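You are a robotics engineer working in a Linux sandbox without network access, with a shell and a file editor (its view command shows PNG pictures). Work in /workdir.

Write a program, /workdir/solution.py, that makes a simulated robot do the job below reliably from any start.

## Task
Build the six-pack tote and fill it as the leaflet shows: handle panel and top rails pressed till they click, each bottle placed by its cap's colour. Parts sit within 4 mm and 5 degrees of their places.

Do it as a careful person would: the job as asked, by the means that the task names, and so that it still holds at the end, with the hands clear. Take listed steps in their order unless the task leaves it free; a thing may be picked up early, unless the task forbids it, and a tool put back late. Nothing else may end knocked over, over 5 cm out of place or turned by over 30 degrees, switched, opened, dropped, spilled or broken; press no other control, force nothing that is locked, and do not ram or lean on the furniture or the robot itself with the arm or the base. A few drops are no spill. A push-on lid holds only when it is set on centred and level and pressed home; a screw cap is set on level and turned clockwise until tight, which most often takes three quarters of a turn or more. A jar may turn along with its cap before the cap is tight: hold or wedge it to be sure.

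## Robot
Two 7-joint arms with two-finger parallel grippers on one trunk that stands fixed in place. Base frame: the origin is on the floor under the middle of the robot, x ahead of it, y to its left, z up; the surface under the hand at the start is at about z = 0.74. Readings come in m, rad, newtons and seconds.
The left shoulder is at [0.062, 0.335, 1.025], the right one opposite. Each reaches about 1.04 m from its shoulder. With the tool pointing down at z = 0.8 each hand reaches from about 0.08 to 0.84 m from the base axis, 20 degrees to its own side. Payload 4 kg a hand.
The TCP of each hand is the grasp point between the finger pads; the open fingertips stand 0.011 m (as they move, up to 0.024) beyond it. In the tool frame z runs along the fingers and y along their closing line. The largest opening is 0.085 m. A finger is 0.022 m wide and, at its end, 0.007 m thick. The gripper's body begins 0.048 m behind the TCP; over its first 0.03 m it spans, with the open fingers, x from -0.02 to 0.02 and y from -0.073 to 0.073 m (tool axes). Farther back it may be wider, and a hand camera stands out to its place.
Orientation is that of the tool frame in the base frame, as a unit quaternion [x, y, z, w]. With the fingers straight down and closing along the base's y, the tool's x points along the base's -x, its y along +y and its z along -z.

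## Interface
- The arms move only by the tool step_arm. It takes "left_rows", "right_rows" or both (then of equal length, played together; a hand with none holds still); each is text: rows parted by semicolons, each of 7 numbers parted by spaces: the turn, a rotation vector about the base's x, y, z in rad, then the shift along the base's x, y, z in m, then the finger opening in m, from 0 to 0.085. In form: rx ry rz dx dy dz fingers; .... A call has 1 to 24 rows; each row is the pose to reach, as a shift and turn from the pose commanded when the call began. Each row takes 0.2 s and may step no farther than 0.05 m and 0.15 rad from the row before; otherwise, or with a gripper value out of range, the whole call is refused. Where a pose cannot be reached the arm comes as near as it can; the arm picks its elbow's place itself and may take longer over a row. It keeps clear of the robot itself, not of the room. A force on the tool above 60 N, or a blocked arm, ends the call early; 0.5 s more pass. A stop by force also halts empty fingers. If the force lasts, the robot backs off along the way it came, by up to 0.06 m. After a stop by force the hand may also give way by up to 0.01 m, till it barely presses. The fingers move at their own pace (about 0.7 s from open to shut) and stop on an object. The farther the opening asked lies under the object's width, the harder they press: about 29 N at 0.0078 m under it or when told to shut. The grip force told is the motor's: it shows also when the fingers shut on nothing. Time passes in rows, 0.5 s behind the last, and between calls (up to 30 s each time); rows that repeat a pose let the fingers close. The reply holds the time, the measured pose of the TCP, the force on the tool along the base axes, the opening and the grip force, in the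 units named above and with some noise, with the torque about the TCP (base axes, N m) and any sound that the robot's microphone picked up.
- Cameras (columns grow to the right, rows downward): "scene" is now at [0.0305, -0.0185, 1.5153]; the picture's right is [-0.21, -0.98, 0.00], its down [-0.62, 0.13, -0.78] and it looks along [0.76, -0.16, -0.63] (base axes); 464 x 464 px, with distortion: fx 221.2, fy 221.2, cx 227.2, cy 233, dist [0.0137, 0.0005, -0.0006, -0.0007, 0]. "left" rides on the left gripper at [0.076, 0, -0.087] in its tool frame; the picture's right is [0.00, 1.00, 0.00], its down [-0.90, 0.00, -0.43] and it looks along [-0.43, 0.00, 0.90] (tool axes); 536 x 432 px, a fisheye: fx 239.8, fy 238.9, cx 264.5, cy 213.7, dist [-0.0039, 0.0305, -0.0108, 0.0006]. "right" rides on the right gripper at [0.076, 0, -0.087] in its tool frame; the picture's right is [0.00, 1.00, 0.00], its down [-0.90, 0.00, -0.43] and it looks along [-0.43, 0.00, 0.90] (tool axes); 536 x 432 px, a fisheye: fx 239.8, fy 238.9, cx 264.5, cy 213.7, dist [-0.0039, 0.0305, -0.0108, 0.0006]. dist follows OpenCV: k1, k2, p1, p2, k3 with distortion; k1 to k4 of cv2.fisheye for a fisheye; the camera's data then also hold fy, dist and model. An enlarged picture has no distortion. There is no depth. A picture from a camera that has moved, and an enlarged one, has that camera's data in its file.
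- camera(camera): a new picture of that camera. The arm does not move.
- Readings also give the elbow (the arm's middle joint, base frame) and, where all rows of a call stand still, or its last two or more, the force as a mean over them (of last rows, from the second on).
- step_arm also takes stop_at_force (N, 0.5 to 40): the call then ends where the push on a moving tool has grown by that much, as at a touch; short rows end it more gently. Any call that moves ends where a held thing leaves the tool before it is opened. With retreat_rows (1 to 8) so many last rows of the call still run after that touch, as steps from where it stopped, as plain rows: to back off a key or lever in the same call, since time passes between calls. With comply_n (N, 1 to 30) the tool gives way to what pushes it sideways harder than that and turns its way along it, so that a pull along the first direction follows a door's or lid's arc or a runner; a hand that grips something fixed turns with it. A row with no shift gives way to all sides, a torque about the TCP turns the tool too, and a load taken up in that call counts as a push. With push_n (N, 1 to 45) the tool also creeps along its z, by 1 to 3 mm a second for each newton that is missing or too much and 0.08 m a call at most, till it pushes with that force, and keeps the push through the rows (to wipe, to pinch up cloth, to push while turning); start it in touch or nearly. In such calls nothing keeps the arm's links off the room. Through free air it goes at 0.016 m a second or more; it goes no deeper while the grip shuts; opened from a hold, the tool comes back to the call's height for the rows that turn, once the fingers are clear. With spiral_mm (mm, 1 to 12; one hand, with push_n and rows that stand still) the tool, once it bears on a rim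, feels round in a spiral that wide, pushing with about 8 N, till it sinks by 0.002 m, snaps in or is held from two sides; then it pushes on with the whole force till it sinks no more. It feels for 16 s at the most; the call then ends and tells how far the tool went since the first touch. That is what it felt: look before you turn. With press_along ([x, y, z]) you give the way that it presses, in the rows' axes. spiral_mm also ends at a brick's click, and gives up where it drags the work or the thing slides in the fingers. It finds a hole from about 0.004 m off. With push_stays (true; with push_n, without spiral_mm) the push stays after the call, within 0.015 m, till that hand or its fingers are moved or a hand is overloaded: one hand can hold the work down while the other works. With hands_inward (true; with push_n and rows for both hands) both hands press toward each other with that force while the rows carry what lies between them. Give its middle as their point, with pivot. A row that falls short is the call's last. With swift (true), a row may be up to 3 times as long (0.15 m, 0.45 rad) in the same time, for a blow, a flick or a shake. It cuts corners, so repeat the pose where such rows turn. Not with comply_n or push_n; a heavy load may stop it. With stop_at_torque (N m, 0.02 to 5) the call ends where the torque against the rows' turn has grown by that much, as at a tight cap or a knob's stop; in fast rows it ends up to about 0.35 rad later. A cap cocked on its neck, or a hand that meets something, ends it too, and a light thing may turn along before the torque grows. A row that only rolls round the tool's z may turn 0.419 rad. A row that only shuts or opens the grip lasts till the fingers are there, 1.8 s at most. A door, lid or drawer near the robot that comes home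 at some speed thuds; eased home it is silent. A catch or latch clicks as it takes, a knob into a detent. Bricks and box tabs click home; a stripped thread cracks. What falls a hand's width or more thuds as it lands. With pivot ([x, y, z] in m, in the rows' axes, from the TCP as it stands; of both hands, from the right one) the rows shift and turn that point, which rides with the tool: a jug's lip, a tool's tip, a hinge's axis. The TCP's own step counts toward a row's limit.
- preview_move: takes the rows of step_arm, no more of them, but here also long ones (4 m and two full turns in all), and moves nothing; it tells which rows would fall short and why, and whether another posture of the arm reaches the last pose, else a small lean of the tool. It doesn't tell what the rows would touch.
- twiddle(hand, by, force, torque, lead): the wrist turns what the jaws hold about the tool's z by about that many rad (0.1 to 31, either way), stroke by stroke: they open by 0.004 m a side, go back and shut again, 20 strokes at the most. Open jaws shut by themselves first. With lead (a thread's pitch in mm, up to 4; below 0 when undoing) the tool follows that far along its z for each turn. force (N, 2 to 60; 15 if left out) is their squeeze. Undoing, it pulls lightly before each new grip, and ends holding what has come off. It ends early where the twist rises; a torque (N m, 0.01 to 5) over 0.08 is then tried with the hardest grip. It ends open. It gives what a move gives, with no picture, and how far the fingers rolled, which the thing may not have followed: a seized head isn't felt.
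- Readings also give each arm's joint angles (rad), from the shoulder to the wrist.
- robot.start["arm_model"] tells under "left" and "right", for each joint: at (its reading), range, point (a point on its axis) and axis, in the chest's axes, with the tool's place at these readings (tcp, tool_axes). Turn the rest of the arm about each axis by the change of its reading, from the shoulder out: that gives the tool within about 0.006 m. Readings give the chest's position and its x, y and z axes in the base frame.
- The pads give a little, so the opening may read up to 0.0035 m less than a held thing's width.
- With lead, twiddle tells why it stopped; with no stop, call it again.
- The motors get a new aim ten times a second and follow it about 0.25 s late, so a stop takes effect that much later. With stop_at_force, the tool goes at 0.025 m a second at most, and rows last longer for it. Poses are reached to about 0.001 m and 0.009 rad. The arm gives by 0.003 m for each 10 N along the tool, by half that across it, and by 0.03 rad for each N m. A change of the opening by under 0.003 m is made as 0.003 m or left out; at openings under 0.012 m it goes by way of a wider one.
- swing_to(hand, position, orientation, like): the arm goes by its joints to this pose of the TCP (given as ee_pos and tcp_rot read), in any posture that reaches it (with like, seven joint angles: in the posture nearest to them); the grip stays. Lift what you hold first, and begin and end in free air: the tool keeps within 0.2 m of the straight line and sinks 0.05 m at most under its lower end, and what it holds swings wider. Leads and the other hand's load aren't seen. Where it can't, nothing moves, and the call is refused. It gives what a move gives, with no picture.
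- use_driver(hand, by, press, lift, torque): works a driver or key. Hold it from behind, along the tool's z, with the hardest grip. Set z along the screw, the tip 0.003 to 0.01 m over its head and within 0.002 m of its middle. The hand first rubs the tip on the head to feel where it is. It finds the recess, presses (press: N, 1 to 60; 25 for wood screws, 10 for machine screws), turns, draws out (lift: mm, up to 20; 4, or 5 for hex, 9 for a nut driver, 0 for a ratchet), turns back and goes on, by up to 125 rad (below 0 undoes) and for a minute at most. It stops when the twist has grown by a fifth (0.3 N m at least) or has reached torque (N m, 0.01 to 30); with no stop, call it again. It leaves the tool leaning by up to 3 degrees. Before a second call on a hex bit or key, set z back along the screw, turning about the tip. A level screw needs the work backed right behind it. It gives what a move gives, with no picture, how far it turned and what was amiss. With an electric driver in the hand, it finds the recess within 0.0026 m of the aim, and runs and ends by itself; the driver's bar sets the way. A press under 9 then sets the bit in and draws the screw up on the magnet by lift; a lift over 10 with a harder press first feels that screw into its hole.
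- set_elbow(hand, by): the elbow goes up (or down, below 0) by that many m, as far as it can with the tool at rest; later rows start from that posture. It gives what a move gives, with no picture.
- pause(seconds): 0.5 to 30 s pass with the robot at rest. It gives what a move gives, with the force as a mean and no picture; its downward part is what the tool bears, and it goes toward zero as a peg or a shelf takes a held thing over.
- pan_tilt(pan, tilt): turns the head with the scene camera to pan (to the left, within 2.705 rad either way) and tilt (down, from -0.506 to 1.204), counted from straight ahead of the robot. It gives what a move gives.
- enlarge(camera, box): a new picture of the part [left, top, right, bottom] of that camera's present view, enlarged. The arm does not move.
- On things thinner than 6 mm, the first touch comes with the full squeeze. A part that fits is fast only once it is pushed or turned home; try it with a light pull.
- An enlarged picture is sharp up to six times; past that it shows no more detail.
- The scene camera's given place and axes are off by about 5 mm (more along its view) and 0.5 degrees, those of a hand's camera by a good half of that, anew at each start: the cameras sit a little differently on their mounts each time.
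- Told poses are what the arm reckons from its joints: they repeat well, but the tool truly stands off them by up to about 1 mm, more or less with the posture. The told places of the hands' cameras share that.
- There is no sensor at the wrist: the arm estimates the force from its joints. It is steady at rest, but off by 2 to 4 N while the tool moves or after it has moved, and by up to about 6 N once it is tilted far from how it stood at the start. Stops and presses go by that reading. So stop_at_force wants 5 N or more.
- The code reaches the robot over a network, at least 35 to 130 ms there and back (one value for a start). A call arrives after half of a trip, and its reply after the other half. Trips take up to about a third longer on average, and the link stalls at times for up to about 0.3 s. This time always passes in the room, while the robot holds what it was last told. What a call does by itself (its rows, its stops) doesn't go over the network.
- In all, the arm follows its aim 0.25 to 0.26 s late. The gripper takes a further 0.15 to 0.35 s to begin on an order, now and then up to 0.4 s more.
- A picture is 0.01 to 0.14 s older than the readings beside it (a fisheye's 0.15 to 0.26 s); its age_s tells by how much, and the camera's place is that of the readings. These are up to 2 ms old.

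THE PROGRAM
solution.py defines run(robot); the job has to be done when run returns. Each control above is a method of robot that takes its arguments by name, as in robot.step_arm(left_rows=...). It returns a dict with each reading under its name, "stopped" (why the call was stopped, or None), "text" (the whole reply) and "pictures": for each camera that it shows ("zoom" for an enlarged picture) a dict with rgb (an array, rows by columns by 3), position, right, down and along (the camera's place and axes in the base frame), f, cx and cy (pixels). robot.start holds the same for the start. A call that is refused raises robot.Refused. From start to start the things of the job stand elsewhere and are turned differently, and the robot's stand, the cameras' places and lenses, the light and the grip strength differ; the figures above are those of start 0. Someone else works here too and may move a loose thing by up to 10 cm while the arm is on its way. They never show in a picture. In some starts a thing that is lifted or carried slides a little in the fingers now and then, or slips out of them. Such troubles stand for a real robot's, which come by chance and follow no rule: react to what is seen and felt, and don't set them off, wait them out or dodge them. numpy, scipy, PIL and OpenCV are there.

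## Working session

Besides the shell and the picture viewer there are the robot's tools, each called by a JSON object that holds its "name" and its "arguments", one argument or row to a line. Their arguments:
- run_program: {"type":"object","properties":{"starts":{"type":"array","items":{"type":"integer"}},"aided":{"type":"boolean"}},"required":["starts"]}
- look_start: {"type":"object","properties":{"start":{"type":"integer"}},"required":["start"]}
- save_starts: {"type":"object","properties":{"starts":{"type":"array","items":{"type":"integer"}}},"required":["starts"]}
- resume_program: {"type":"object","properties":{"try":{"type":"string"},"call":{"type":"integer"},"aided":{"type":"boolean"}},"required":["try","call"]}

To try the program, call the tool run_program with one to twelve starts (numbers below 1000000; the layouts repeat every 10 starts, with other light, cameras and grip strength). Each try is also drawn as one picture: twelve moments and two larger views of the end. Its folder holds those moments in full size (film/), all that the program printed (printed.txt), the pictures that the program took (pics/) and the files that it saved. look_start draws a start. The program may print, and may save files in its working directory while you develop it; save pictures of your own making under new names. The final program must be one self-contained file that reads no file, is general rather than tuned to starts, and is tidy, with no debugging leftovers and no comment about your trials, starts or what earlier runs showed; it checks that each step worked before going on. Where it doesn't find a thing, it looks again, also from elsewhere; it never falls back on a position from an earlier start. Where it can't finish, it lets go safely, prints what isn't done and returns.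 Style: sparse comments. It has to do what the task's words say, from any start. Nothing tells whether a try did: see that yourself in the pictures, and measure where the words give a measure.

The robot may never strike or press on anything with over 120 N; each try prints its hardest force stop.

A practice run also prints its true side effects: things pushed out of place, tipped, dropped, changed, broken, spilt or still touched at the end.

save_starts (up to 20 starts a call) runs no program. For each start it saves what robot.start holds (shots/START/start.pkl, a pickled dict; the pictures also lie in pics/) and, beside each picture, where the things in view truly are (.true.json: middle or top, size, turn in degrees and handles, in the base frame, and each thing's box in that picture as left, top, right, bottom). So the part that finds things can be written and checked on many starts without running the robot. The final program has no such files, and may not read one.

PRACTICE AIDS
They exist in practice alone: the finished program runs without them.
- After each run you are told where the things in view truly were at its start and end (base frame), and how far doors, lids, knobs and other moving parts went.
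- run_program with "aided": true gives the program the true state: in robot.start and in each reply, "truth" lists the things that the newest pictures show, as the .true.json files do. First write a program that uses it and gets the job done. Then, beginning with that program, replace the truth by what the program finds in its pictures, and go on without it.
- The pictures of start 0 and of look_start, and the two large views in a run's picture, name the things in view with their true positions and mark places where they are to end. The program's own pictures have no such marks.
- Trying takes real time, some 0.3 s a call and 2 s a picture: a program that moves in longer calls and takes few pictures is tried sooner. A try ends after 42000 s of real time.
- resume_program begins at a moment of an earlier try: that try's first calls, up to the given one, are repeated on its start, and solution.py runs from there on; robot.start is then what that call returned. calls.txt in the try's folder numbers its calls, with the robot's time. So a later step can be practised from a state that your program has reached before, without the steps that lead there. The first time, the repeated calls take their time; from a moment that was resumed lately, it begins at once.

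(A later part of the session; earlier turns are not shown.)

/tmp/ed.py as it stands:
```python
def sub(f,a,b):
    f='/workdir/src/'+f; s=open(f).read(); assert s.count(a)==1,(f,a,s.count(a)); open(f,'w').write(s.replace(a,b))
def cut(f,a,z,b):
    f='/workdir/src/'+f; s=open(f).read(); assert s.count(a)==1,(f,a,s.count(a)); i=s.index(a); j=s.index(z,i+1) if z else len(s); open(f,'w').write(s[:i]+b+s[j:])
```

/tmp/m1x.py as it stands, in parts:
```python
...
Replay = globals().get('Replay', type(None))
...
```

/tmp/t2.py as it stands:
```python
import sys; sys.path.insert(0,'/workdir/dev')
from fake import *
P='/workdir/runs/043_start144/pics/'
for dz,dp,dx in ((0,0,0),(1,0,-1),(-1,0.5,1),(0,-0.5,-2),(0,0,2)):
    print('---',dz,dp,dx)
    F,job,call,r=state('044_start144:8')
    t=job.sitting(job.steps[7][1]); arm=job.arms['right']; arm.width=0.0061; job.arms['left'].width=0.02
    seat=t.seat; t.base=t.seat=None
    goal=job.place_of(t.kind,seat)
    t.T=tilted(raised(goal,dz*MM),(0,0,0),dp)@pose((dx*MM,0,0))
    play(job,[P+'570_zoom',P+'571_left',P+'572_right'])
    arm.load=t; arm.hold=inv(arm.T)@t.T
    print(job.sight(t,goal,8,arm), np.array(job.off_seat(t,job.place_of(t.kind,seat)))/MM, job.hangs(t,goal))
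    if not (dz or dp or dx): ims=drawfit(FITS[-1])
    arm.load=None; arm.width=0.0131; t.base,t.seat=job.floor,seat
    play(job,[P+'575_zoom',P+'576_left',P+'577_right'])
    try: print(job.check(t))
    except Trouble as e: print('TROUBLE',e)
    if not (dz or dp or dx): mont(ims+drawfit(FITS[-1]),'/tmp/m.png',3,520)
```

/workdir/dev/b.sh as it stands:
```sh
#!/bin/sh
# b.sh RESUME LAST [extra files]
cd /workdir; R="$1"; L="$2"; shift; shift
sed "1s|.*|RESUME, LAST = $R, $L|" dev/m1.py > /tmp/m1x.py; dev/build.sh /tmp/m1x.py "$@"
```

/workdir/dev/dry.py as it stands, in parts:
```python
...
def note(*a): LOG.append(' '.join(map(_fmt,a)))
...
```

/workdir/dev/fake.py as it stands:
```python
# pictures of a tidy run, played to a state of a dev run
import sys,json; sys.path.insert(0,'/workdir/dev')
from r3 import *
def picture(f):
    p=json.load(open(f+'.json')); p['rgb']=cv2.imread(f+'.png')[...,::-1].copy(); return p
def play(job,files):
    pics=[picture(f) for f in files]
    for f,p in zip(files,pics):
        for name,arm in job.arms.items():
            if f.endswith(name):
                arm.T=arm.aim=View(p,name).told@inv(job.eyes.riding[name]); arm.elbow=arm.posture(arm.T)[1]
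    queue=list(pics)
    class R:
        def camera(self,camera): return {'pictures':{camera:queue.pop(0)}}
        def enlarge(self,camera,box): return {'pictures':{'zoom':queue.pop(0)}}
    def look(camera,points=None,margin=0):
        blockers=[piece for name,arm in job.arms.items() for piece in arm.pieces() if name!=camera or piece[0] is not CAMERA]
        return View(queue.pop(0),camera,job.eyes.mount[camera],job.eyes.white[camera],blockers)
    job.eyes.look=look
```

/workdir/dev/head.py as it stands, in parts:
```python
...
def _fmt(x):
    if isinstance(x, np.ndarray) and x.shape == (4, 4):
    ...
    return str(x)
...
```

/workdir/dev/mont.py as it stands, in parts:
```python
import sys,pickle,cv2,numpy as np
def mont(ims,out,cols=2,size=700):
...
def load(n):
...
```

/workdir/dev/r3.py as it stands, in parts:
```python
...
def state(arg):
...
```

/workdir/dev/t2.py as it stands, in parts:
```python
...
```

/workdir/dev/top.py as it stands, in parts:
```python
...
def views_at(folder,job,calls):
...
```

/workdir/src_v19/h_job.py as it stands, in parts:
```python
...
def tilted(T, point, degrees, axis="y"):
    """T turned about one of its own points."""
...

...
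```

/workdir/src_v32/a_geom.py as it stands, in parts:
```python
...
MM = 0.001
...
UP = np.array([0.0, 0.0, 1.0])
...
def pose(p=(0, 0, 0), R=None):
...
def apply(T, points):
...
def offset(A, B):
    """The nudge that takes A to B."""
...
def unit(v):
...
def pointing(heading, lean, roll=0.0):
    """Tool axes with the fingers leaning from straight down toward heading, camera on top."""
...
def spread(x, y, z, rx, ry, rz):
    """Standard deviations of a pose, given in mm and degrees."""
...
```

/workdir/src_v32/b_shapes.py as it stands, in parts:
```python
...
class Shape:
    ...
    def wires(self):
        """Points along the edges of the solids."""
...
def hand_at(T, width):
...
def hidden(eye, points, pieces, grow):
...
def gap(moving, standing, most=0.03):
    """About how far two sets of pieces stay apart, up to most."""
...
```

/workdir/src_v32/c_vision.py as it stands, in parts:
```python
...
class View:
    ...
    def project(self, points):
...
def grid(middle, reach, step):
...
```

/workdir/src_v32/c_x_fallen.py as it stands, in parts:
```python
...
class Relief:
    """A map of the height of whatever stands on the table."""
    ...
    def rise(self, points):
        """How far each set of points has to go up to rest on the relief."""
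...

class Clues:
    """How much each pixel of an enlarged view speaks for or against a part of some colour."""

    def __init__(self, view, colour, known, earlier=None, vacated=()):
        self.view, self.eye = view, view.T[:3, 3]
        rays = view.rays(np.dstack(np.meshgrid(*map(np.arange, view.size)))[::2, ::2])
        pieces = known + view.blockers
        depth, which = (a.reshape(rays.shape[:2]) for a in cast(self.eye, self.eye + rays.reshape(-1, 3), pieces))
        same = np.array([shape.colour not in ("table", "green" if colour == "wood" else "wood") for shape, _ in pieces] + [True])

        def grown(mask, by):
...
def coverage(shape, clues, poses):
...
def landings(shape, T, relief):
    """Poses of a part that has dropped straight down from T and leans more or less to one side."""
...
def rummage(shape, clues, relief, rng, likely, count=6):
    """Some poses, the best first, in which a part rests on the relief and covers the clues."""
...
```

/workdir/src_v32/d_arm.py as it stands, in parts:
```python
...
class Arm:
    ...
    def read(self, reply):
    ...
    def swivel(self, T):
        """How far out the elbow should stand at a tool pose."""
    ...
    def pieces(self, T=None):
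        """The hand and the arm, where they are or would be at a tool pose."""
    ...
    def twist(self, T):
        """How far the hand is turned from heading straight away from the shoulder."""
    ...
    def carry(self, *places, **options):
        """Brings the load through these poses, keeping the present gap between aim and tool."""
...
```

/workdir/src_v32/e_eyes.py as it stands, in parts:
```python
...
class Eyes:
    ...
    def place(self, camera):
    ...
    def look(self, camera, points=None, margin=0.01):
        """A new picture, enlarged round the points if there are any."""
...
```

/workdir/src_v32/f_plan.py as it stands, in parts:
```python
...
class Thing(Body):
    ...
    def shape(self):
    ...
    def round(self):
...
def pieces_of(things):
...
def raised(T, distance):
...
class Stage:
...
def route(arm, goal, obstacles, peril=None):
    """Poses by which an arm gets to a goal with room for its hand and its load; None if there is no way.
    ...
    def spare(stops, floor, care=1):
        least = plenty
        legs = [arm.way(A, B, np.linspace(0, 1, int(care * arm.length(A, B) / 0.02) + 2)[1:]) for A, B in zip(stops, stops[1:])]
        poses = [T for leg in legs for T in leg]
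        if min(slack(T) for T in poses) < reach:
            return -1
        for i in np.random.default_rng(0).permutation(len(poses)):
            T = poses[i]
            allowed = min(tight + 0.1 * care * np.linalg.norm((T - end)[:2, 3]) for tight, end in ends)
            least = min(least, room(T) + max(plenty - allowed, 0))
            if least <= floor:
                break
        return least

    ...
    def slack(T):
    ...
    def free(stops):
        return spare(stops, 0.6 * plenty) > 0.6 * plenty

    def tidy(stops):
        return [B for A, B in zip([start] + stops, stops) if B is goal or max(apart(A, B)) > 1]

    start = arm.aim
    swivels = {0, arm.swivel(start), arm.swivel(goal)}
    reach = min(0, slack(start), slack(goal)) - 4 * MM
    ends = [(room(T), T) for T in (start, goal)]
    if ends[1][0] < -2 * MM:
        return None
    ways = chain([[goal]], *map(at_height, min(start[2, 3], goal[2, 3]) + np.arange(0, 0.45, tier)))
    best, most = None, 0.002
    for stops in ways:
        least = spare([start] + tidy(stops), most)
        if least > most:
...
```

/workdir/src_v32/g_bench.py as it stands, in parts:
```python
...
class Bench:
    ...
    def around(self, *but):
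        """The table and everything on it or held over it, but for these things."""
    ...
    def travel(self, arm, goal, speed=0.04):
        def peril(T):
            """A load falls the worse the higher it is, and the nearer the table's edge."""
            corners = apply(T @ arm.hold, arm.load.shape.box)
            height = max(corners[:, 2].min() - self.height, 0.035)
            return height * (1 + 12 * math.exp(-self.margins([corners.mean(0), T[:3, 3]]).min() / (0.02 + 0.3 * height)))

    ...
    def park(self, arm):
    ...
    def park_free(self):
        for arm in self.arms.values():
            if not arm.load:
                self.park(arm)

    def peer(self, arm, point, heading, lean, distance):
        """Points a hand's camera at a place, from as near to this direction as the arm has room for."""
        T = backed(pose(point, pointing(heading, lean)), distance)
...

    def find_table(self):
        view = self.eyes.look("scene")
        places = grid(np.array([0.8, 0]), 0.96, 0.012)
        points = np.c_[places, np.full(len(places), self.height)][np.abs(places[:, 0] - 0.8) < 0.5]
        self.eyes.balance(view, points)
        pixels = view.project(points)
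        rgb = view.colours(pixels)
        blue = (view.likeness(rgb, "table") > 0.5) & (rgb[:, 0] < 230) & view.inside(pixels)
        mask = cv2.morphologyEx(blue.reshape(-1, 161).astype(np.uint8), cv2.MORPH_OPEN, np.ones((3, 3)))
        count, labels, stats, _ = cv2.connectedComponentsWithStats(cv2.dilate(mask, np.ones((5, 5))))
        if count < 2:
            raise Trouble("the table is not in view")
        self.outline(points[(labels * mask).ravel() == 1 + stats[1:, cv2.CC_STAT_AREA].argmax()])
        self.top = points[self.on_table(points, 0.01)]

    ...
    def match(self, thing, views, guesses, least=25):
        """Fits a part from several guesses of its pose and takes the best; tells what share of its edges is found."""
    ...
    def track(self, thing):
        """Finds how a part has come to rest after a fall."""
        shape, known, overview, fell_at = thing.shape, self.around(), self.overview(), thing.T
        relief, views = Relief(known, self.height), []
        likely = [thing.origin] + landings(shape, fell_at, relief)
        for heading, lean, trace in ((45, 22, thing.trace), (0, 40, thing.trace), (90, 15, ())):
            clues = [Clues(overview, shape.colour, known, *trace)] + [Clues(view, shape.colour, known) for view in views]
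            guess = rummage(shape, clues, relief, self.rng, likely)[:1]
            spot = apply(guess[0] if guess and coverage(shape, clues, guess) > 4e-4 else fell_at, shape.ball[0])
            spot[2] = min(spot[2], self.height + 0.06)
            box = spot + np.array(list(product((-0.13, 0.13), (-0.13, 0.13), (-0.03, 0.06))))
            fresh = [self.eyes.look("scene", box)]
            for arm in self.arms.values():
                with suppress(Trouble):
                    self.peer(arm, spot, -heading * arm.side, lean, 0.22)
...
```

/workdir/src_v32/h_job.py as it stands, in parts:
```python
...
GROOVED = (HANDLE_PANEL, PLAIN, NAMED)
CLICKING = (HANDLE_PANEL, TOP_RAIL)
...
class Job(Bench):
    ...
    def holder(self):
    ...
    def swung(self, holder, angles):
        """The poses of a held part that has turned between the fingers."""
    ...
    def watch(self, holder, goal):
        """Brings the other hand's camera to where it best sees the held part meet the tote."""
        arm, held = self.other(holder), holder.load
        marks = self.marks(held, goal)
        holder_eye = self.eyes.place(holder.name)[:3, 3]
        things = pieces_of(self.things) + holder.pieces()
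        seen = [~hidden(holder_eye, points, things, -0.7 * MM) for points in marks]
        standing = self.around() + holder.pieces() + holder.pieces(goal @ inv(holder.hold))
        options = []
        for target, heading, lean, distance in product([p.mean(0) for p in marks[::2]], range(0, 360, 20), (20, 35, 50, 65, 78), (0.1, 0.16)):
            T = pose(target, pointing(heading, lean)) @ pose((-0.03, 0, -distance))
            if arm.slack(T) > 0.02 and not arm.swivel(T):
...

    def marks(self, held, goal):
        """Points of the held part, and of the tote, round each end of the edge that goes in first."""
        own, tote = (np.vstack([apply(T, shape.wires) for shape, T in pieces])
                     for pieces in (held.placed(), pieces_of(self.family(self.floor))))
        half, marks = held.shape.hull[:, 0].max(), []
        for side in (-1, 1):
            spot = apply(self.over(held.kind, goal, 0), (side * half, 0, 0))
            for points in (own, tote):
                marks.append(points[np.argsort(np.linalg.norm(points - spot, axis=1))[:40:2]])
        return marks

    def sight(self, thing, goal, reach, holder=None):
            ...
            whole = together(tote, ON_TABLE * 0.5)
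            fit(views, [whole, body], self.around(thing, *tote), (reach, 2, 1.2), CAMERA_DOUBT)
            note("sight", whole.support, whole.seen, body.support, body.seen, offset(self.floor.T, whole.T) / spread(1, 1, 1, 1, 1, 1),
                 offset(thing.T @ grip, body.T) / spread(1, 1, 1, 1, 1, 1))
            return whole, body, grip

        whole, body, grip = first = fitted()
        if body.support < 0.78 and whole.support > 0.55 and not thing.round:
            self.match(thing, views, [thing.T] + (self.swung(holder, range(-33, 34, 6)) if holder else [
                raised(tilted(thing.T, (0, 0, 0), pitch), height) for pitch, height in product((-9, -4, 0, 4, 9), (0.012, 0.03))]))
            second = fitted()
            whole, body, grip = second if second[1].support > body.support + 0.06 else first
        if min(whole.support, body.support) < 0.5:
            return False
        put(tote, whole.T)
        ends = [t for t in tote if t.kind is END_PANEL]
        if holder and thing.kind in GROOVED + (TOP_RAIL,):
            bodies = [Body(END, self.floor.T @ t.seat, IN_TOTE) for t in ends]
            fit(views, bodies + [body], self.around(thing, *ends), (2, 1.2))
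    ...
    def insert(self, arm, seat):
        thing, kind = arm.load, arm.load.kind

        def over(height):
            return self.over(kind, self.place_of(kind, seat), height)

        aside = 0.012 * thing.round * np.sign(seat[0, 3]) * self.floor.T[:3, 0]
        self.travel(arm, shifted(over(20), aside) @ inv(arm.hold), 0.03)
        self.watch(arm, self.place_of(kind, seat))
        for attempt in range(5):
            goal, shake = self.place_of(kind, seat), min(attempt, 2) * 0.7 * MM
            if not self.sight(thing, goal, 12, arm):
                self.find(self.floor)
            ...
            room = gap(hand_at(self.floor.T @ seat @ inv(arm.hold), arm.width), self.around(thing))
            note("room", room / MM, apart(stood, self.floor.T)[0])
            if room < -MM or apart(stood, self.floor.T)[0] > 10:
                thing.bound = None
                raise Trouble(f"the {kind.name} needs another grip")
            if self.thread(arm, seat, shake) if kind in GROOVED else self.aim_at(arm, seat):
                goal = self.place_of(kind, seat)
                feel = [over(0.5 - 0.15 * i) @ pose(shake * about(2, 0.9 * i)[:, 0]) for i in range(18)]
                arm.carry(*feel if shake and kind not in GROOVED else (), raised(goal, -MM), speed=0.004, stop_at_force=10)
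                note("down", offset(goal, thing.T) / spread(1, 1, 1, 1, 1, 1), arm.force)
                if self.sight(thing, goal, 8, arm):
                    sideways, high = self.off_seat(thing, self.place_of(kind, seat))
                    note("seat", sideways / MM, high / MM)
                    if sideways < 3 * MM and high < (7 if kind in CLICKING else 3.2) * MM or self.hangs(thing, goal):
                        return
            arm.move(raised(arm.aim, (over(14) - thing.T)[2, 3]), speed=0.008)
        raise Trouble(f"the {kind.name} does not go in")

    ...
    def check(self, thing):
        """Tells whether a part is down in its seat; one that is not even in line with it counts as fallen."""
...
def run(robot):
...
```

```bash
cd /workdir; sed -n 436,464p runs/046_start152/calls.txt | cut -c1-150; python3 - <<'EOF'
import sys; sys.path.insert(0,'/workdir/dev')
from r3 import *
F='/workdir/runs/046_start152'; r=Replay(F)
L=[(i+1,c,f) for (i,c),f in r.file_of.items() if 438<=i+1<=510]
print([(i,c) for i,c,f in L])
pick=[f for i,c,f in L if i in (443,444,445,448,449,450,461,462)]
print(pick)
import subprocess; subprocess.run(['python3','dev/mont.py','/tmp/m.png','4','400']+pick)
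EOF
```

```text
436 769.2 s step_arm
437 772.5 s step_arm
438 776.6 s step_arm
439 776.7 s enlarge
440 776.9 s camera
441 777.0 s camera
442 779.8 s step_arm
443 780.0 s enlarge
444 780.1 s camera
445 780.3 s camera
446 782.1 s step_arm
447 783.9 s step_arm
448 784.1 s enlarge
449 784.2 s camera
450 784.4 s camera
451 787.7 s step_arm
452 791.2 s step_arm
453 794.5 s step_arm
454 795.4 s step_arm
455 798.3 s step_arm
456 801.3 s step_arm
457 802.1 s step_arm
458 802.3 s enlarge
459 803.9 s step_arm
460 808.3 s step_arm
461 808.5 s enlarge
462 808.7 s camera
463 815.8 s step_arm
464 815.9 s enlarge
[(439, 'zoom'), (440, 'left'), (441, 'right'), (443, 'zoom'), (444, 'left'), (445, 'right'), (448, 'zoom'), (449, 'left'), (450, 'right'), (458, 'zoom'), (461, 'zoom'), (462, 'right'), (464, 'zoom'), (465, 'zoom'), (466, 'zoom'), (467, 'zoom'), (468, 'zoom'), (473, 'left'), (479, 'right'), (482, 'zoom'), (486, 'zoom'), (496, 'zoom'), (500, 'zoom'), (507, 'zoom'), (509, 'zoom'), (510, 'zoom')]
['/workdir/runs/046_start152/pics/490_zoom.png', '/workdir/runs/046_start152/pics/491_left.png', '/workdir/runs/046_start152/pics/492_right.png', '/workdir/runs/046_start152/pics/495_zoom.png', '/workdir/runs/046_start152/pics/496_left.png', '/workdir/runs/046_start152/pics/497_right.png', '/workdir/runs/046_start152/pics/508_zoom.png', '/workdir/runs/046_start152/pics/509_right.png']
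```

View /tmp/m.png

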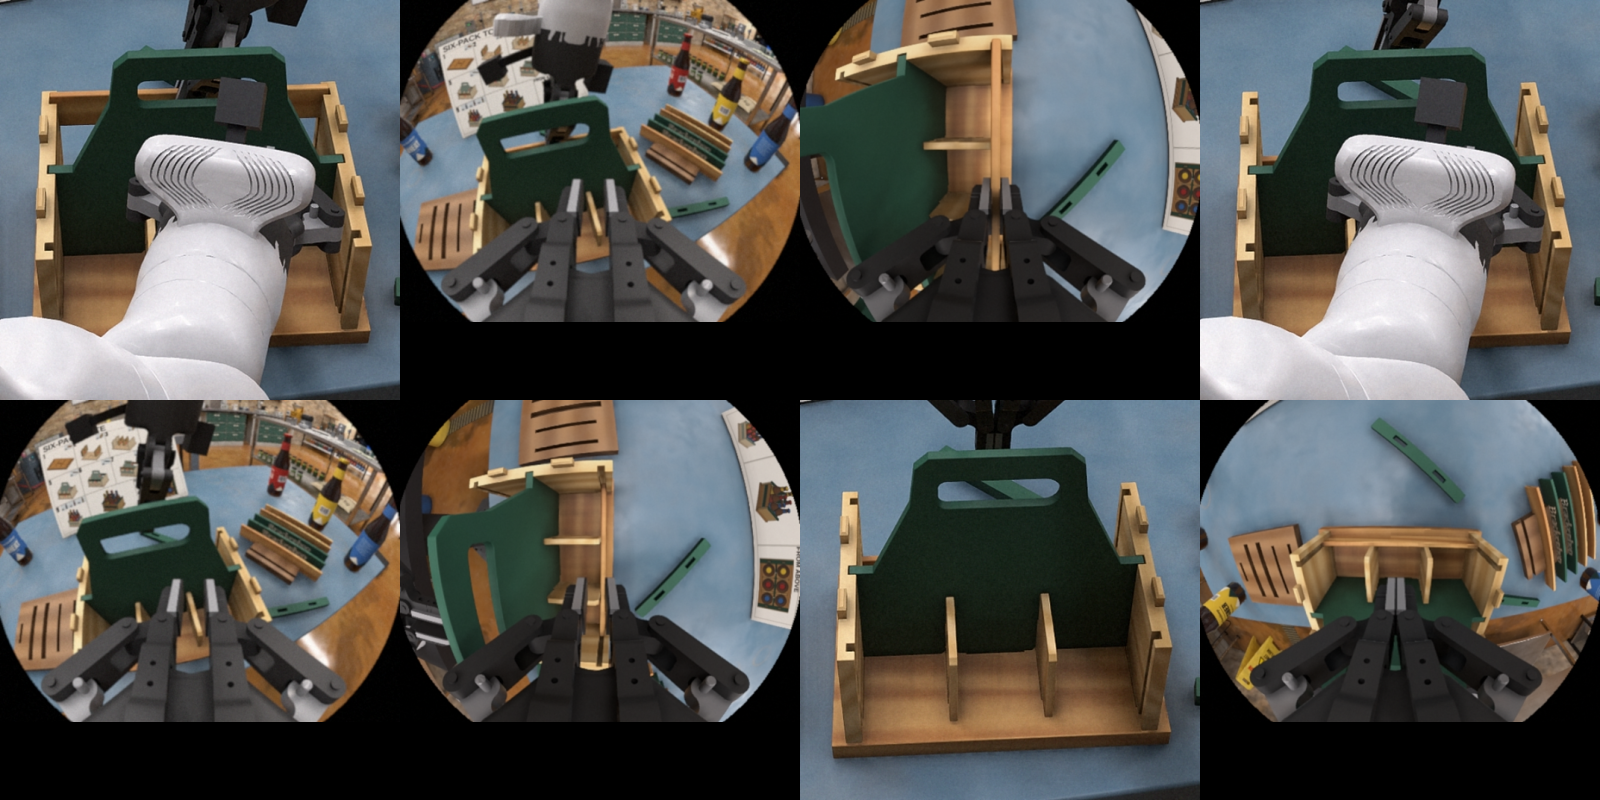

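```bash
cd /workdir; awk '$1>=165 && $1<=260' runs/046_start150/notes.txt | grep -v marks | cut -c1-170 | head -60; echo; awk '$1>=700 && $1<=745' runs/046_start150/notes.txt | cut -c1-200 | head -20; echo; awk '$1>=150 && $1<=175' runs/046_start151/notes.txt | cut -c1-260 | head -20
```

```text
 166  286 STOP in row 22 (left hand): the force on the tool changed by as much as 
 166  286 down [ 0.54  0.24  7.67 -0.04 -0.12 -0.17] [ 0.1  1.9 -1.6]
 169  286 sight 0.97 527 0.95 267 [ 0.09 -0.17  0.    0.   -0.   -0.02] [ 0.21 -0.14 -0.17  0.03  0.59  0.06]
 169  286 seat 0.83 8.16
 173  288 sight 0.98 528 0.94 304 [ 0.18  0.29  0.01 -0.01 -0.   -0.05] [-0.18  0.1   0.23 -0.04  0.05 -0.08]
 173  288 room 30.00 0.45
 180  295 sight 1.00 657 0.98 417 [-0.16 -0.28 -0.04 -0.01 -0.01  0.01] [-0.07 -0.02 -0.03  0.01 -0.2   0.02]
 185  306 STOP in row 21 (left hand): the force on the tool changed by as much as 
 185  306 down [-1.45  0.42 10.24  0.07 -0.03 -0.11] [-1.2  3.5  1.2]
 188  306 sight 0.97 514 0.95 275 [-0.05  0.1  -0.01 -0.   -0.   -0.01] [ 0.23 -0.09 -0.42  0.13  0.1   0.04]
 188  306 seat 1.57 9.94
 192  308 sight 0.98 525 0.95 313 [ 0.17  0.1  -0.03 -0.   -0.    0.  ] [-0.11  0.03  0.21 -0.09 -0.02 -0.03]
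 192  308 room 30.00 0.54
 199  315 sight 1.00 659 0.97 425 [-0.08 -0.21 -0.03 -0.01 -0.    0.01] [-0.06  0.15  0.15 -0.   -0.1  -0.01]
 202  323 STOP in row 22 (left hand): the force on the tool changed by as much as 
 202  323 down [-0.78 -0.32  8.67  0.1  -0.06  0.01] [-1.9  1.5 -0.4]
 205  323 sight 0.96 527 0.94 274 [ 0.11  0.17  0.02  0.   -0.   -0.  ] [-0.04  0.13 -0.15  0.02 -0.03 -0.04]
 205  323 seat 0.86 8.64
 209  325 sight 0.98 525 0.94 313 [ 0.1  -0.13  0.01 -0.    0.   -0.03] [ 0.1  -0.06 -0.02 -0.02  0.09  0.02]
 209  325 room 30.00 0.73
 216  332 sight 1.00 636 0.97 443 [-0.15 -0.14 -0.02 -0.   -0.01  0.02] [ 0.13  0.03  0.04 -0.14 -0.04 -0.02]
 221  343 STOP in row 22 (left hand): the force on the tool changed by as much as 
 221  343 down [-1.13  0.6  10.14 -0.14 -0.16  0.23] [-2.5  1.5  1.3]
 224  343 sight 0.98 507 0.93 279 [-0.03  0.04 -0.02 -0.01 -0.   -0.03] [-0.2  -0.17 -0.16  0.1  -0.05 -0.09]
 224  343 seat 1.84 10.31
 225  345 STATE e2
 225  345 AGAIN the end panel does not go in
 226  346 watch [509.7 -139.3 854.8|180.00 -35.00 60.00]
 232  352 sight 0.99 471 0.92 265 [ 0.12  0.14 -0.01  0.   -0.   -0.06] [-0.   -0.15  0.33  0.13  0.08  0.04]
 232  352 room 30.00 0.00
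 239  359 sight 0.99 611 0.94 380 [-0.1  -0.13 -0.03 -0.   -0.    0.01] [ 0.26  0.11  0.21 -0.02 -0.15  0.08]
 244  368 down [-0.29 -0.54  0.38  0.05  0.05  0.22] [-1.   0.9  2.7]
 247  368 sight 0.96 465 0.93 222 [ 0.13  0.09 -0.03  0.   -0.   -0.01] [-0.35 -0.05 -0.28  0.19 -0.05 -0.09]
 247  368 seat 0.92 0.17
 252  372 sight 0.96 465 0.96 295 [ 0.26  0.04 -0.02  0.   -0.01  0.01] [ 0.07 -0.16  0.07 -0.4  -0.03 -0.1 ]
 252  372 CHECK end panel True [-0.11 -0.34  0.22 -0.17 -0.03  0.02]
 252  372 STATE 1
 259  387 PLAN end panel left 1.29 [535.3 115.2 853.5|179.95 -40.00 11.56] [513.8 -278.0 850.9|179.92 -40.06 -2.63]

 702 1060 sight 0.88 1172 0.89 214 [ 0.23 -0.43 -0.02  0.01  0.01  0.05] [ 0.    0.01 -0.91  1.43  0.22 -0.  ]
 702 1060 CHECK name slat True [-0.06  0.11 -0.55  1.54  0.2   0.17]
 702 1060 STATE 9
 707 1074 PLAN plain slat right 1.07 [733.3 -552.7 783.4|179.83 -49.91 5.42] [672.0 -209.8 857.8|-179.90 -50.03 87.39]
 717 1100 STATE e3
 717 1100 AGAIN the right arm has flipped over
 718 1100 PLAN plain slat right 1.12 [733.3 -552.7 783.4|179.83 -49.91 5.42] [672.0 -209.8 857.8|-179.90 -50.03 87.39]
 727 1123 STATE e4
 727 1123 AGAIN the right arm has flipped over
 728 1123 PLAN plain slat right 1.47 [749.3 -551.2 785.5|179.89 -13.91 5.32] [672.7 -193.9 859.9|-179.93 -14.03 87.45]
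 733 1130 approach plain slat 0.97 0.99 [-0.96  0.31 -0.08  0.29 -0.05  0.07]
 736 1136 took 6.00 26.60 [-0.63 -0.43 -0.03  0.32  0.18  0.02]
 741 1147 watch [696.0 -10.0 903.8|-180.00 -65.00 -100.00]

 154  248 approach end panel 0.93 0.97 [-0.21 -1.38  0.03 -0.05 -0.01 -0.12]
 157  253 took 12.00 35.10 [-0.05 -0.67 -0.74  0.27  0.26 -0.03]
 162  268 missed left (np.float64(5.597613723833154), np.float64(0.43061488015802135)) [666.1 -1.3 942.7|-179.86 -0.16 -95.63] [ 0.49  1.12 -0.08  0.3   0.07  1.73  1.15]
 163  270 STATE e1
 163  270 AGAIN the left arm did not arrive: None
 164  275 missed left (np.float64(5.2715388316618474), np.float64(0.29637000118187656)) [623.7 -71.3 941.2|-179.95 -0.16 -124.78] [ 0.59  1.14 -0.12  0.29  0.11  1.71  1.55]
 165  276 STATE e2
 165  276 AGAIN the left arm did not arrive: None
 165  276 MEET left 3.14 [532.0 -136.2 975.9|58.77 65.94 136.37] [553.5 -54.2 994.2|-121.42 65.78 135.87] [526.5 -145.8 965.6|-108.05 -68.49 9.27] False
```

```bash
cd /workdir; awk '$1>=1180 && $1<=1260' runs/046_start151/notes.txt | grep -v -E "marks|sight" | cut -c1-200 | head -30; grep -h "DROP .*bottle" runs/*/notes.txt | cut -c1-120 | tail -20; awk '$1>=140 && $1<=166' runs/046_start150/notes.txt | grep -v marks | cut -c1-170; grep -c "does not go in" runs/0[2-4]*/notes.txt | grep -v ":0"
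```

```text
1185 1940 PLAN blue-capped bottle left 0.23 [895.9 358.4 936.0|-179.95 -60.00 29.26] [591.9 -222.4 951.5|-179.65 -60.06 4.56]
1191 1950 approach blue-capped bottle 0.87 0.87 [ 0.11 -1.15  0.17  0.    0.   -0.  ]
1194 1956 took 30.00 34.20 [ 0.72 -0.22 -0.19  0.28 -0.17 -0.09]
1196 1966 STOP in row 6 (left hand): the held thing left the tool; the commanded p
1196 1966 DROP blue-capped bottle [841.2 261.7 814.9|-0.27 -0.07 -4.42] 0.00
1196 1966 AGAIN the blue-capped bottle has slipped in the fingers
1200 1974 STATE l4
1216 2002 match blue-capped bottle 0.70 343 [874.9 319.4 854.1|0.24 -0.02 13.85]
1216 2002 match blue-capped bottle 0.69 343 [874.9 319.3 854.1|0.24 0.01 13.85]
1216 2002 TRACKED blue-capped bottle [874.8 319.8 740.1|0.24 0.01 13.85] [86.68]
1216 2002 STATE t4
1216 2002 PLAN blue-capped bottle left 0.30 [874.8 319.8 935.9|180.00 -60.00 -31.15] [591.3 -222.0 952.3|-179.58 -60.06 4.63]
1222 2023 approach blue-capped bottle 0.90 0.90 [-1.05  0.29  0.18  0.    0.01  0.  ]
1225 2028 took 30.00 35.00 [-0.21 -0.33 -0.12 -0.08 -0.02 -0.27]
1232 2049 watch [559.6 -340.3 886.3|-180.00 -78.00 80.00]
1237 2057 room 5.13 0.00
1248 2076 down [ 0.89 -0.16  0.51 -0.04 -0.23 -0.52] [-0.3 -2.3 -3.6]
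1251 2076 seat 1.36 0.36
1256 2081 CHECK blue-capped bottle True [ 2.04  0.33  0.11 -0.3  -0.13 -0.48]
1256 2081 STATE 19
1254 1844 DROP blue-capped bottle [907.4 333.1 767.9|0.03 0.18 0.35] 28.10
1205 1828 DROP blue-capped bottle [573.2 -636.9 768.6|0.13 0.17 0.18] 28.70
1393 2108 DROP blue-capped bottle [901.5 303.6 770.4|0.26 -0.10 0.14] 27.60
 890 1371 DROP yellow-capped bottle [686.6 -606.8 782.2|0.08 -0.28 0.04] 27.60
 984 1496 DROP red-capped bottle [688.8 311.3 769.4|-0.04 -0.11 0.10] 28.90
 972 1558 DROP blue-capped bottle [577.7 -660.8 769.8|0.04 0.07 -0.26] 29.20
 895 1417 DROP red-capped bottle [848.7 -600.0 766.6|0.10 0.21 -0.01] 28.80
1196 1966 DROP blue-capped bottle [841.2 261.7 814.9|-0.27 -0.07 -4.42] 0.00
 144  261 sight 0.99 638 0.97 437 [ 0.04 -0.43 -0.11 -0.02 -0.01 -0.  ] [-0.29  0.03  0.88 -0.26 -0.29  0.25]
 149  269 STOP in row 5 (left hand): the force on the tool changed by as much as w
 149  269 down [ 0.59 -0.16  7.58  0.08 -0.17 -0.27] [ 0.   0.9 -1. ]
 152  269 sight 0.97 527 0.94 266 [-0.13  0.06  0.02 -0.   -0.    0.02] [ 0.12  0.3   0.07 -0.23  0.36  0.1 ]
 152  269 seat 0.50 7.92
 156  271 sight 0.97 526 0.95 322 [ 0.14 -0.02 -0.05 -0.   -0.   -0.05] [-0.27 -0.01 -0.47 -0.33 -0.07 -0.01]
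 156  271 room 30.00 0.41
 161  274 sight 1.00 647 0.97 432 [-0.12 -0.11 -0.04 -0.01 -0.01  0.04] [ 0.34  0.02  0.39  0.09 -0.01 -0.07]
 166  286 STOP in row 22 (left hand): the force on the tool changed by as much as 
 166  286 down [ 0.54  0.24  7.67 -0.04 -0.12 -0.17] [ 0.1  1.9 -1.6]
runs/023_start63/notes.txt:4
runs/024_start71/notes.txt:1
runs/025_start30/notes.txt:1
runs/025_start38/notes.txt:1
runs/036_start125/notes.txt:1
runs/046_start150/notes.txt:1
```

```bash
cd /workdir; cat src/e_eyes.py | sed -n 1,45p; grep -n "def grid" -A6 src/*.py; grep -n "def hidden" -A8 src/*.py; cat > /tmp/e7.py <<'EOF'
exec(open('/tmp/ed.py').read())
cut('h_job.py','''        arm, held = self.other(holder), holder.load
        marks = self.marks(held, goal)''','''    def marks(self, held, goal):''','''        marks = self.marks(holder.load, goal)
        aims = product([points.mean(0) for points in marks[::2]], (20, 35, 50, 65, 78), (0.1, 0.16))
        self.vantage(self.other(holder), aims, marks, [self.eyes.place(holder.name)[:3, 3]], holder.pieces(goal @ inv(holder.hold)))

''')
sub('g_bench.py','''    def find_table(self):''','''    def vantage(self, arm, aims, marks, eyes, keep_free=()):
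        """Brings a hand's camera to where it adds most to what other eyes see of some groups of points; tells whether it got there.

        Each aim is a target, with the hand's lean and its distance from there.
        """
        other = self.other(arm).pieces()
        things, options = pieces_of(self.things) + other, []
        seen = [[~hidden(eye, points, things, -0.7 * MM) for eye in eyes] for points in marks]
        for (target, lean, distance), heading in product(aims, range(0, 360, 20)):
            T = pose(target, pointing(heading, lean)) @ pose((-0.03, 0, -distance))
            if arm.slack(T) > 0.02 and not arm.swivel(T):
                camera, mark = T @ self.eyes.riding[arm.name], -abs(arm.twist(T)) / 40
                for points, known in zip(marks, seen):
                    sight = unit(points - camera[:3, 3])
                    fresh = np.where(known, [np.linalg.norm(np.cross(sight, unit(points - eye)), axis=1) for eye in eyes], 1.3).min(0)
                    shown = ~hidden(camera[:3, 3], points, things + hand_at(T, arm.width)[:1], -0.7 * MM) & (sight @ camera[:3, 2] > 0.7)
                    mark += np.sqrt(np.sum(shown * fresh / np.linalg.norm(points - camera[:3, 3], axis=1)))
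                options.append((mark, T))
        options.sort(key=lambda option: -option[0])
        for T in islice((T for _, T in options if gap(arm.pieces(T), self.around() + other + list(keep_free), 0.035) > 0.03), 8):
            if route(arm, T, self.around() + other):
                note("watch", T)
                try:
                    self.travel(arm, T)
                    return True
                except Trouble:
                    self.park(arm)
        return False

    def find_table(self):''')
sub('g_bench.py','''        for heading, lean, trace in ((45, 22, thing.trace), (0, 40, thing.trace), (90, 15, ())):
''','''        for trace in (thing.trace, thing.trace, ()):
''')
sub('g_bench.py','''            for arm in self.arms.values():
                with suppress(Trouble):
                    self.peer(arm, spot, -heading * arm.side, lean, 0.22)
                    fresh.append(self.eyes.look(arm.name, box))
                self.park(arm)
''','''            marks = [relief.ground(grid(spot, 0.12, 0.016))] + [apply(T, shape.wires[::3]) for T in likely[:2]]
            for arm in self.arms.values():
                with suppress(Trouble):
                    if not (views and self.vantage(arm, product([(*spot[:2], self.height + 0.06)], (5, 20, 35, 48), (0.24, 0.3)),
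                                                   marks, [view.T[:3, 3] for view in views + fresh])):
                        self.peer(arm, spot, -45 * arm.side, 22, 0.22)
                    fresh.append(self.eyes.look(arm.name, box))
                self.park(arm)
''')
sub('c_x_fallen.py','''

class Clues:''','''
    def ground(self, places):
        """The points just over the relief at some places."""
        points = np.c_[places, np.zeros(len(places))]
        return points + np.outer(self.rise(points[:, None]) + 5 * MM, UP)


class Clues:''')
sub('h_job.py','''            self.match(thing, views, [thing.T] + (self.swung(holder, range(-33, 34, 6)) if holder else [
                raised(tilted(thing.T, (0, 0, 0), pitch), height) for pitch, height in product((-9, -4, 0, 4, 9), (0.012, 0.03))]))
''','''            heights = np.arange(0, np.clip((thing.T - goal)[2, 3], 0, 0.08) + 0.04, 0.015)
            self.match(thing, views, [thing.T] + (self.swung(holder, range(-33, 34, 6)) if holder else [
                raised(tilted(goal, (0, 0, 0), pitch), height) for height, pitch in product(heights, (0, -4, 4, -9, 9))]))
''')
sub('h_job.py','''                arm.carry(*feel if shake and kind not in GROOVED else (), raised(goal, -MM), speed=0.004, stop_at_force=10)
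''','''                arm.carry(*feel if shake and kind not in GROOVED else (), raised(goal, -MM), speed=0.004, stop_at_force=10)
                if short < (thing.T - goal)[2, 3] < (over(-1) - goal)[2, 3] and not thing.round:
                    note("push on", (thing.T - goal)[2, 3] / MM)
                    arm.carry(raised(goal, -MM), speed=0.003, stop_at_force=18)
''')
sub('h_job.py','''high < (7 if kind in CLICKING else 3.2) * MM or self.hangs''','''high < short or self.hangs''')
sub('h_job.py','''        thing, kind = arm.load, arm.load.kind

        def over(height):''','''        thing, kind = arm.load, arm.load.kind
        short = (7 if kind in CLICKING else 3.2) * MM

        def over(height):''')
sub('f_plan.py','if min(slack(T) for T in poses) < reach:','if min(slack(T) for T in poses) < min(8 * MM * (care - 1), reach) - 4 * MM:')
sub('f_plan.py','reach = min(0, slack(start), slack(goal)) - 4 * MM','reach = min(slack(start), slack(goal))')
sub('g_bench.py','return height * (1 + 12 *','return math.sqrt(height - 0.028) * (1 + 10 *')
EOF
python3 /tmp/e7.py; grep -n "reach" src/f_plan.py
```

```text
# ---------------------------------------------------------------- cameras

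class Eyes:
    def __init__(self, robot, arms):
        self.robot, self.arms = robot, arms
        self.lens = {name: View(picture, name) for name, picture in robot.start["pictures"].items()}
        self.riding = {name: inv(arm.T) @ self.lens[name].told for name, arm in arms.items()}
        self.mount = {name: np.zeros(6) for name in self.lens}
        self.white = {name: np.ones(3) for name in self.lens}

    def place(self, camera):
        told = self.arms[camera].T @ self.riding[camera] if camera in self.arms else self.lens[camera].told
        return nudged(told, self.mount[camera])

    def look(self, camera, points=None, margin=0.01):
        """A new picture, enlarged round the points if there are any."""
        lens, box = self.lens[camera], None
        if points is not None:
            local = apply(inv(self.place(camera)), points)
            pixels = lens.pixels(local)
            pixels = pixels[lens.inside(pixels, -20)]
            if len(pixels) > 1:
                rim = margin * lens.f[0] / np.median(np.linalg.norm(local, axis=1))
                size = np.clip(((np.ptp(pixels, axis=0) + 2 * rim) / lens.size).max(), 1 / 6, 1) * lens.size
                corner = np.clip((pixels.min(0) + pixels.max(0) - size) / 2, 0, lens.size - size)
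                if camera == "scene" or size[0] < 0.62 * lens.size[0]:
                    box = [int(x) for x in (*corner, *(corner + size))]
        if box:
            picture = self.robot.enlarge(camera=camera, box=box)["pictures"]["zoom"]
        else:
            picture = self.robot.camera(camera=camera)["pictures"][camera]
            self.lens[camera] = View(picture, camera)
        blockers = [piece for name, arm in self.arms.items() for piece in arm.pieces()
                    if name != camera or piece[0] is not CAMERA]
        return View(picture, camera, self.mount[camera], self.white[camera], blockers)

    def balance(self, view, points):
        """Evens out a camera's brightness and colour cast by the table top under these points."""
        pixels = view.project(points)
        rgb = view.colours(pixels[view.inside(pixels)])
        rgb = rgb[(rgb[:, 2] > 1.05 * rgb[:, 0]) & (rgb[:, 2] > 40)]
        if len(rgb) > 30:
            gain = np.median(rgb, 0) / (96, 118, 127)
            view.white = self.white[view.camera] = gain.mean() * np.clip(gain / gain.mean(), 0.85, 1.15)

src/c_vision.py:321:def grid(middle, reach, step):
src/c_vision.py-322-    marks = np.arange(-round(reach / step), round(reach / step) + 1) * step
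src/c_vision.py-323-    return np.array(list(product(marks, marks))) + middle[:2]
src/c_vision.py-324-
src/c_vision.py-325-
src/b_shapes.py:265:def hidden(eye, points, pieces, grow):
src/b_shapes.py-266-    return cast(eye, points, pieces, grow)[0] < 1
src/b_shapes.py-267-
src/b_shapes.py-268-
src/b_shapes.py-269-def boxes(pieces):
src/b_shapes.py-270-    """The lowest and the highest coordinates of each piece."""
src/b_shapes.py-271-    poses = np.reshape([T for _, T in pieces], (-1, 4, 4))
src/b_shapes.py-272-    corners = np.reshape([shape.box for shape, _ in pieces], (-1, 8, 3)) @ poses[:, :3, :3].transpose(0, 2, 1) + poses[:, None, :3, 3]
src/b_shapes.py-273-    return corners.min(1), corners.max(1)
143:    The hand comes and goes as away tells. Without swivels, the arm's reach is not asked. Heavy things are taken with a short lever.
150:    def reachable(self, arm, grasp):
186:            for T, extra in stages[done].reachable(arm, grasp):
212:        if min(slack(T) for T in poses) < min(8 * MM * (care - 1), reach) - 4 * MM:
307:    reach = min(slack(start), slack(goal))
325:    """A cost and a pose in the air at which two arms, each given with its grasp, reach a part that the first does not hide; or None."""
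```

```bash
cd /workdir; cat > /tmp/t4.py <<'EOF'
import sys; sys.path.insert(0,'/workdir/dev')
from fake import *
P='/workdir/runs/046_start152/pics/'
F,job,call,r=state('046_start152:e1')
t=job.lost.pop(); job.things.append(t); seat=job.steps[5][1]; t.fallen=False
print(offset(job.floor.T@seat,t.T)/spread(1,1,1,1,1,1))
t.base,t.seat=job.floor,seat
job.arms['right'].width=0.0131; job.arms['left'].width=0.02
play(job,[P+'495_zoom',P+'496_left',P+'497_right'])
t0=time.time(); print(job.check(t),time.time()-t0)
EOF
python3 /tmp/t4.py | cut -c1-170; python3 /tmp/t2.py | grep -E "CHECK|TROUBLE"; dev/b.sh "['046_start152/state_e1']" 7
```

```text
[   1.12   -1.92   68.55    1.28   -1.46 -179.53]
 462    0 sight 0.92 1006 0.28 158 [-0.66  0.63 -0.   -0.04 -0.    0.03] [-0.48  0.02 -1.78 -0.92 -0.36  0.44]
 462    0 marks [30. 29. 28. 26. 25.] 6
 462    0 match plain slat 0.89 69 [700.5 -128.0 783.6|2.42 1.76 84.50]
 462    0 sight 0.92 1038 0.89 53 [-0.63  0.86  0.   -0.03  0.    0.04] [-0.    0.01 -0.44  0.    0.09 -0.05]
 462    0 CHECK plain slat True [-0.53  0.77 11.49  2.45  1.89 -0.12]
False 4.810958623886108
 581    0 CHECK name slat True [ 0.01  0.09 -0.73  0.43 -0.04 -0.01]
 581    0 CHECK name slat True [ 0.    0.08 -0.74  0.47 -0.01 -0.01]
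 581    0 CHECK name slat True [ 0.03  0.08 -0.76  0.45 -0.1  -0.03]
 581    0 CHECK name slat True [ 0.03  0.01 -0.75  0.42 -0.09 -0.07]
 581    0 CHECK name slat True [ 0.03 -0.08 -0.83  0.26 -0.09 -0.07]
```

{"name": "resume_program", "arguments": {
  "try": "046_start152",
  "call": 462
}}

```text
start 152: the program ran to its end; ended at 1305 s after 170 calls; force stops 0; side effects: none; picture: runs/047_start152/film.png
truly, at the start (base frame, m): tote floor middle [0.709, -0.131, 0.748], turned -96.0 degrees; end panel middle [0.661, 0.135, 0.806], turned -91.0 degrees; cross divider middle [0.659, 0.059, 0.787], turned -1.0 degrees; end panel middle [0.662, 0.173, 0.806], turned -91.0 degrees; cross divider middle [0.66, 0.097, 0.787], turned -1.0 degrees; plain slat middle [0.664, -0.353, 0.762], turned 27.0 degrees; plain slat middle [0.679, -0.384, 0.762], turned 27.0 degrees; name slat middle [0.694, -0.414, 0.762], turned 27.0 degrees; name slat middle [0.71, -0.444, 0.762], turned 27.0 degrees; plain slat middle [0.725, -0.475, 0.762], turned 27.0 degrees; plain slat middle [0.74, -0.505, 0.762], turned 27.0 degrees; yellow-capped bottle middle [0.6, 0.298, 0.853], turned -28.0 degrees; red-capped bottle middle [0.761, 0.382, 0.853], turned -63.0 degrees; blue-capped bottle middle [0.921, 0.286, 0.853], turned -67.0 degrees; yellow-capped bottle middle [0.74, -0.607, 0.853], turned 91.0 degrees; red-capped bottle middle [0.942, -0.589, 0.853], turned 135.0 degrees
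truly, at the end (base frame, m): tote floor middle [0.63, -0.121, 0.748], turned -96.0 degrees; end panel middle [0.641, -0.013, 0.804], turned 84.0 degrees; cross divider middle [0.634, -0.086, 0.785], turned -6.0 degrees; end panel middle [0.62, -0.228, 0.804], turned -96.0 degrees; cross divider middle [0.627, -0.156, 0.785], turned -5.0 degrees; plain slat middle [0.701, -0.127, 0.772], turned 84.0 degrees; plain slat middle [0.56, -0.113, 0.772], turned 84.0 degrees; name slat middle [0.695, -0.415, 0.762], turned 27.0 degrees; name slat middle [0.71, -0.445, 0.762], turned 27.0 degrees; plain slat middle [0.725, -0.476, 0.762], turned 27.0 degrees; plain slat middle [0.741, -0.506, 0.762], turned 27.0 degrees; yellow-capped bottle middle [0.6, 0.298, 0.853], turned -28.0 degrees; red-capped bottle middle [0.761, 0.382, 0.853], turned -63.0 degrees; blue-capped bottle middle [0.921, 0.286, 0.853], turned -67.0 degrees; yellow-capped bottle middle [0.74, -0.607, 0.853], turned 91.0 degrees; red-capped bottle middle [0.942, -0.589, 0.853], turned 135.0 degrees
```

```bash
cd /workdir; grep -v "marks" runs/047_start152/notes.txt | cut -c1-190 | head -60
```

```text
   0    0 resumed [np.float64(0.0010000000000000842)]
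   1  813 STATE l1
   7  813 located panel rack 0.71 [660.4 136.0 740.1|0.12 0.04 -1.30]
  23  852 match plain slat 0.91 9 [701.2 -128.0 771.7|0.34 0.13 -95.68]
  24  852 watch [501.1 -22.4 978.3|-180.00 -48.00 -100.00]
  33  893 watch [416.7 -501.0 978.3|180.00 -48.00 80.00]
  37  906 match plain slat 0.93 14 [700.3 -128.0 771.0|0.35 -0.42 -95.04]
  38  906 watch [489.9 -176.3 1028.4|180.00 -35.00 -100.00]
  47  956 watch [447.0 -319.9 1036.3|180.00 -5.00 -80.00]
  50  964 match plain slat 0.93 28 [701.0 -128.0 770.7|1.46 -0.98 -95.70]
  50  964 STATE e2
  50  964 AGAIN the plain slat is not to be seen
  50  964 STATE l3
  56  964 located panel rack 0.72 [660.6 136.0 739.9|0.13 0.05 -1.29]
  70 1026 match plain slat 1.00 6 [701.0 -128.0 771.5|0.18 0.00 -95.53]
  71 1026 watch [578.0 -16.8 978.3|-180.00 -48.00 -120.00]
  76 1064 watch [537.6 -367.8 979.2|180.00 -35.00 120.00]
  83 1081 match plain slat 0.94 21 [701.6 -128.1 771.2|-0.28 0.28 -95.52]
  84 1081 watch [525.6 -49.6 1071.5|180.00 -20.00 -120.00]
  89 1127 watch [544.6 -233.8 1015.1|180.00 -20.00 140.00]
  94 1142 match plain slat 0.81 82 [700.5 -135.8 773.0|1.07 1.63 -94.97]
  94 1142 match plain slat 0.81 80 [700.4 -135.8 773.5|1.66 1.90 -94.82]
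  94 1142 TRACKED plain slat [700.9 -135.3 757.5|1.66 1.90 -94.82] [3.45]
  94 1142 STATE t3
  94 1142 ADOPT plain slat
  99 1179 sight 0.90 1170 0.82 43 [-0.54  0.21  0.03 -0.02  0.   -0.01] [-0.    0.03 -0.86 -0.   -0.22 -0.73]
  99 1179 CHECK plain slat True [-0.45  0.93  1.18  1.63  1.63 -0.07]
 105 1187 sight 0.94 1186 0.98 77 [ 0.03 -0.39  0.08 -0.    0.01 -0.03] [-0.   -0.12 -2.32 -0.09 -1.26 -0.11]
 105 1187 CHECK plain slat True [-0.1   0.84 -1.22  1.55  0.37 -0.17]
 107 1192 tamped -0.07 0.15 [ 0.15 -0.11 -0.19]
 110 1193 sight 0.94 1171 0.99 91 [-0.24  0.09  0.04  0.    0.02  0.01] [-0.    0.71 -0.14  0.79 -0.42  0.17]
 110 1193 CHECK plain slat True [ 0.12  0.94 -0.17  0.82 -0.42  0.16]
 110 1193 STATE 6
 118 1202 located panel rack 0.73 [660.7 136.0 739.8|0.13 0.06 -1.29]
 118 1202 PLAN plain slat right 1.17 [678.9 -384.6 782.6|179.97 0.08 26.71] [559.1 -114.4 793.9|-179.97 -0.07 84.48]
 124 1214 approach plain slat 0.91 1.00 [-0.37  0.51 -0.14  0.64 -0.01 -0.03]
 127 1220 took 5.90 39.90 [ 0.58  0.05  0.03  0.23 -0.02 -0.26]
 133 1236 watch [434.5 0.7 968.8|180.00 -50.00 -20.00]
 138 1249 sight 0.89 1086 0.94 172 [ 0.79  0.37 -0.03 -0.02  0.03  0.03] [-0.45 -0.26  2.55  0.72 -0.09  0.26]
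 138 1249 room 1.62 0.00
 142 1253 sight 0.91 1252 0.98 208 [-0.39 -0.1   0.03 -0.01  0.02 -0.03] [ 0.43 -0.09 -1.08  0.43  0.3   0.18]
 149 1271 thread [-0.91  0.43 -4.6   0.03  0.08  0.03]
 152 1271 sight 0.88 1024 0.94 171 [-0.11  0.27  0.05 -0.    0.02  0.04] [-0.24  0.12  0.09  0.15 -0.19 -0.08]
 154 1278 down [-0.77  0.82  1.2   0.21 -0.36  0.04] [-0.6  0.2  5.1]
 157 1278 sight 0.88 817 0.98 114 [ 0.36 -0.06 -0.06 -0.    0.01 -0.1 ] [ 0.    0.3  -0.93 -0.07  1.54  0.09]
 157 1278 seat 1.92 2.58
 162 1283 sight 0.89 872 0.90 148 [ 0.25 -0.15  0.02  0.01  0.    0.09] [-0.   -1.19 -0.46 -0.03 -1.23 -0.25]
 162 1283 CHECK plain slat True [-0.01 -0.62 -0.37  0.14  0.03 -0.05]
 162 1283 STATE 7
 169 1305 DONE
```

```bash
cd /workdir; cat > /tmp/t5.py <<'EOF'
import sys; sys.path.insert(0,'/workdir/dev')
from r3 import *
F,job,call,r=state('047_start152:l1'); thing=job.lost[-1]
pics=[i+1 for i in range(call,50) if r.all[i][2]['pictures']]
vs=views_at(F,job,pics); print([(c,v.camera) for c,v in zip(pics,vs)])
ov=vs[-10]; known=job.around(); relief=Relief(known,job.height)
c=Clues(ov,thing.shape.colour,known)
likely=[thing.origin]+landings(thing.shape,thing.T,relief)
g=rummage(thing.shape,[c],relief,job.rng,likely); print([_fmt(T) for T in g[:3]],coverage(thing.shape,[c],g)*1e4)
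ims=[]
for v in vs[-10:]:
    im=v.picture['rgb'][...,::-1].copy()
    for T,col in ((g[0],(0,0,255)),(thing.origin,(0,255,0))):
        for p in v.project(apply(T,thing.shape.wires)): 
            if np.isfinite(p).all() and abs(p).max()<3000: cv2.circle(im,tuple(p.round().astype(int)),1,col,-1)
    ims.append(im)
ims.append(np.clip(c.votes*127+128,0,255).astype(np.uint8)[...,None].repeat(3,2))
mont(ims,'/tmp/m.png',4,400)
EOF
python3 /tmp/t5.py
```

```text
[(2, 'scene'), (3, 'scene'), (4, 'scene'), (5, 'scene'), (6, 'scene'), (7, 'scene'), (8, 'scene'), (9, 'scene'), (15, 'left'), (21, 'right'), (24, 'scene'), (29, 'left'), (36, 'right'), (38, 'scene'), (43, 'left'), (49, 'right')]Traceback (most recent call last):
  File "/tmp/t5.py", line 9, in <module>
    g=rummage(thing.shape,[c],relief,job.rng,likely); print([_fmt(T) for T in g[:3]],coverage(thing.shape,[c],g)*1e4)
                                                             ^^^^
NameError: name '_fmt' is not defined
```

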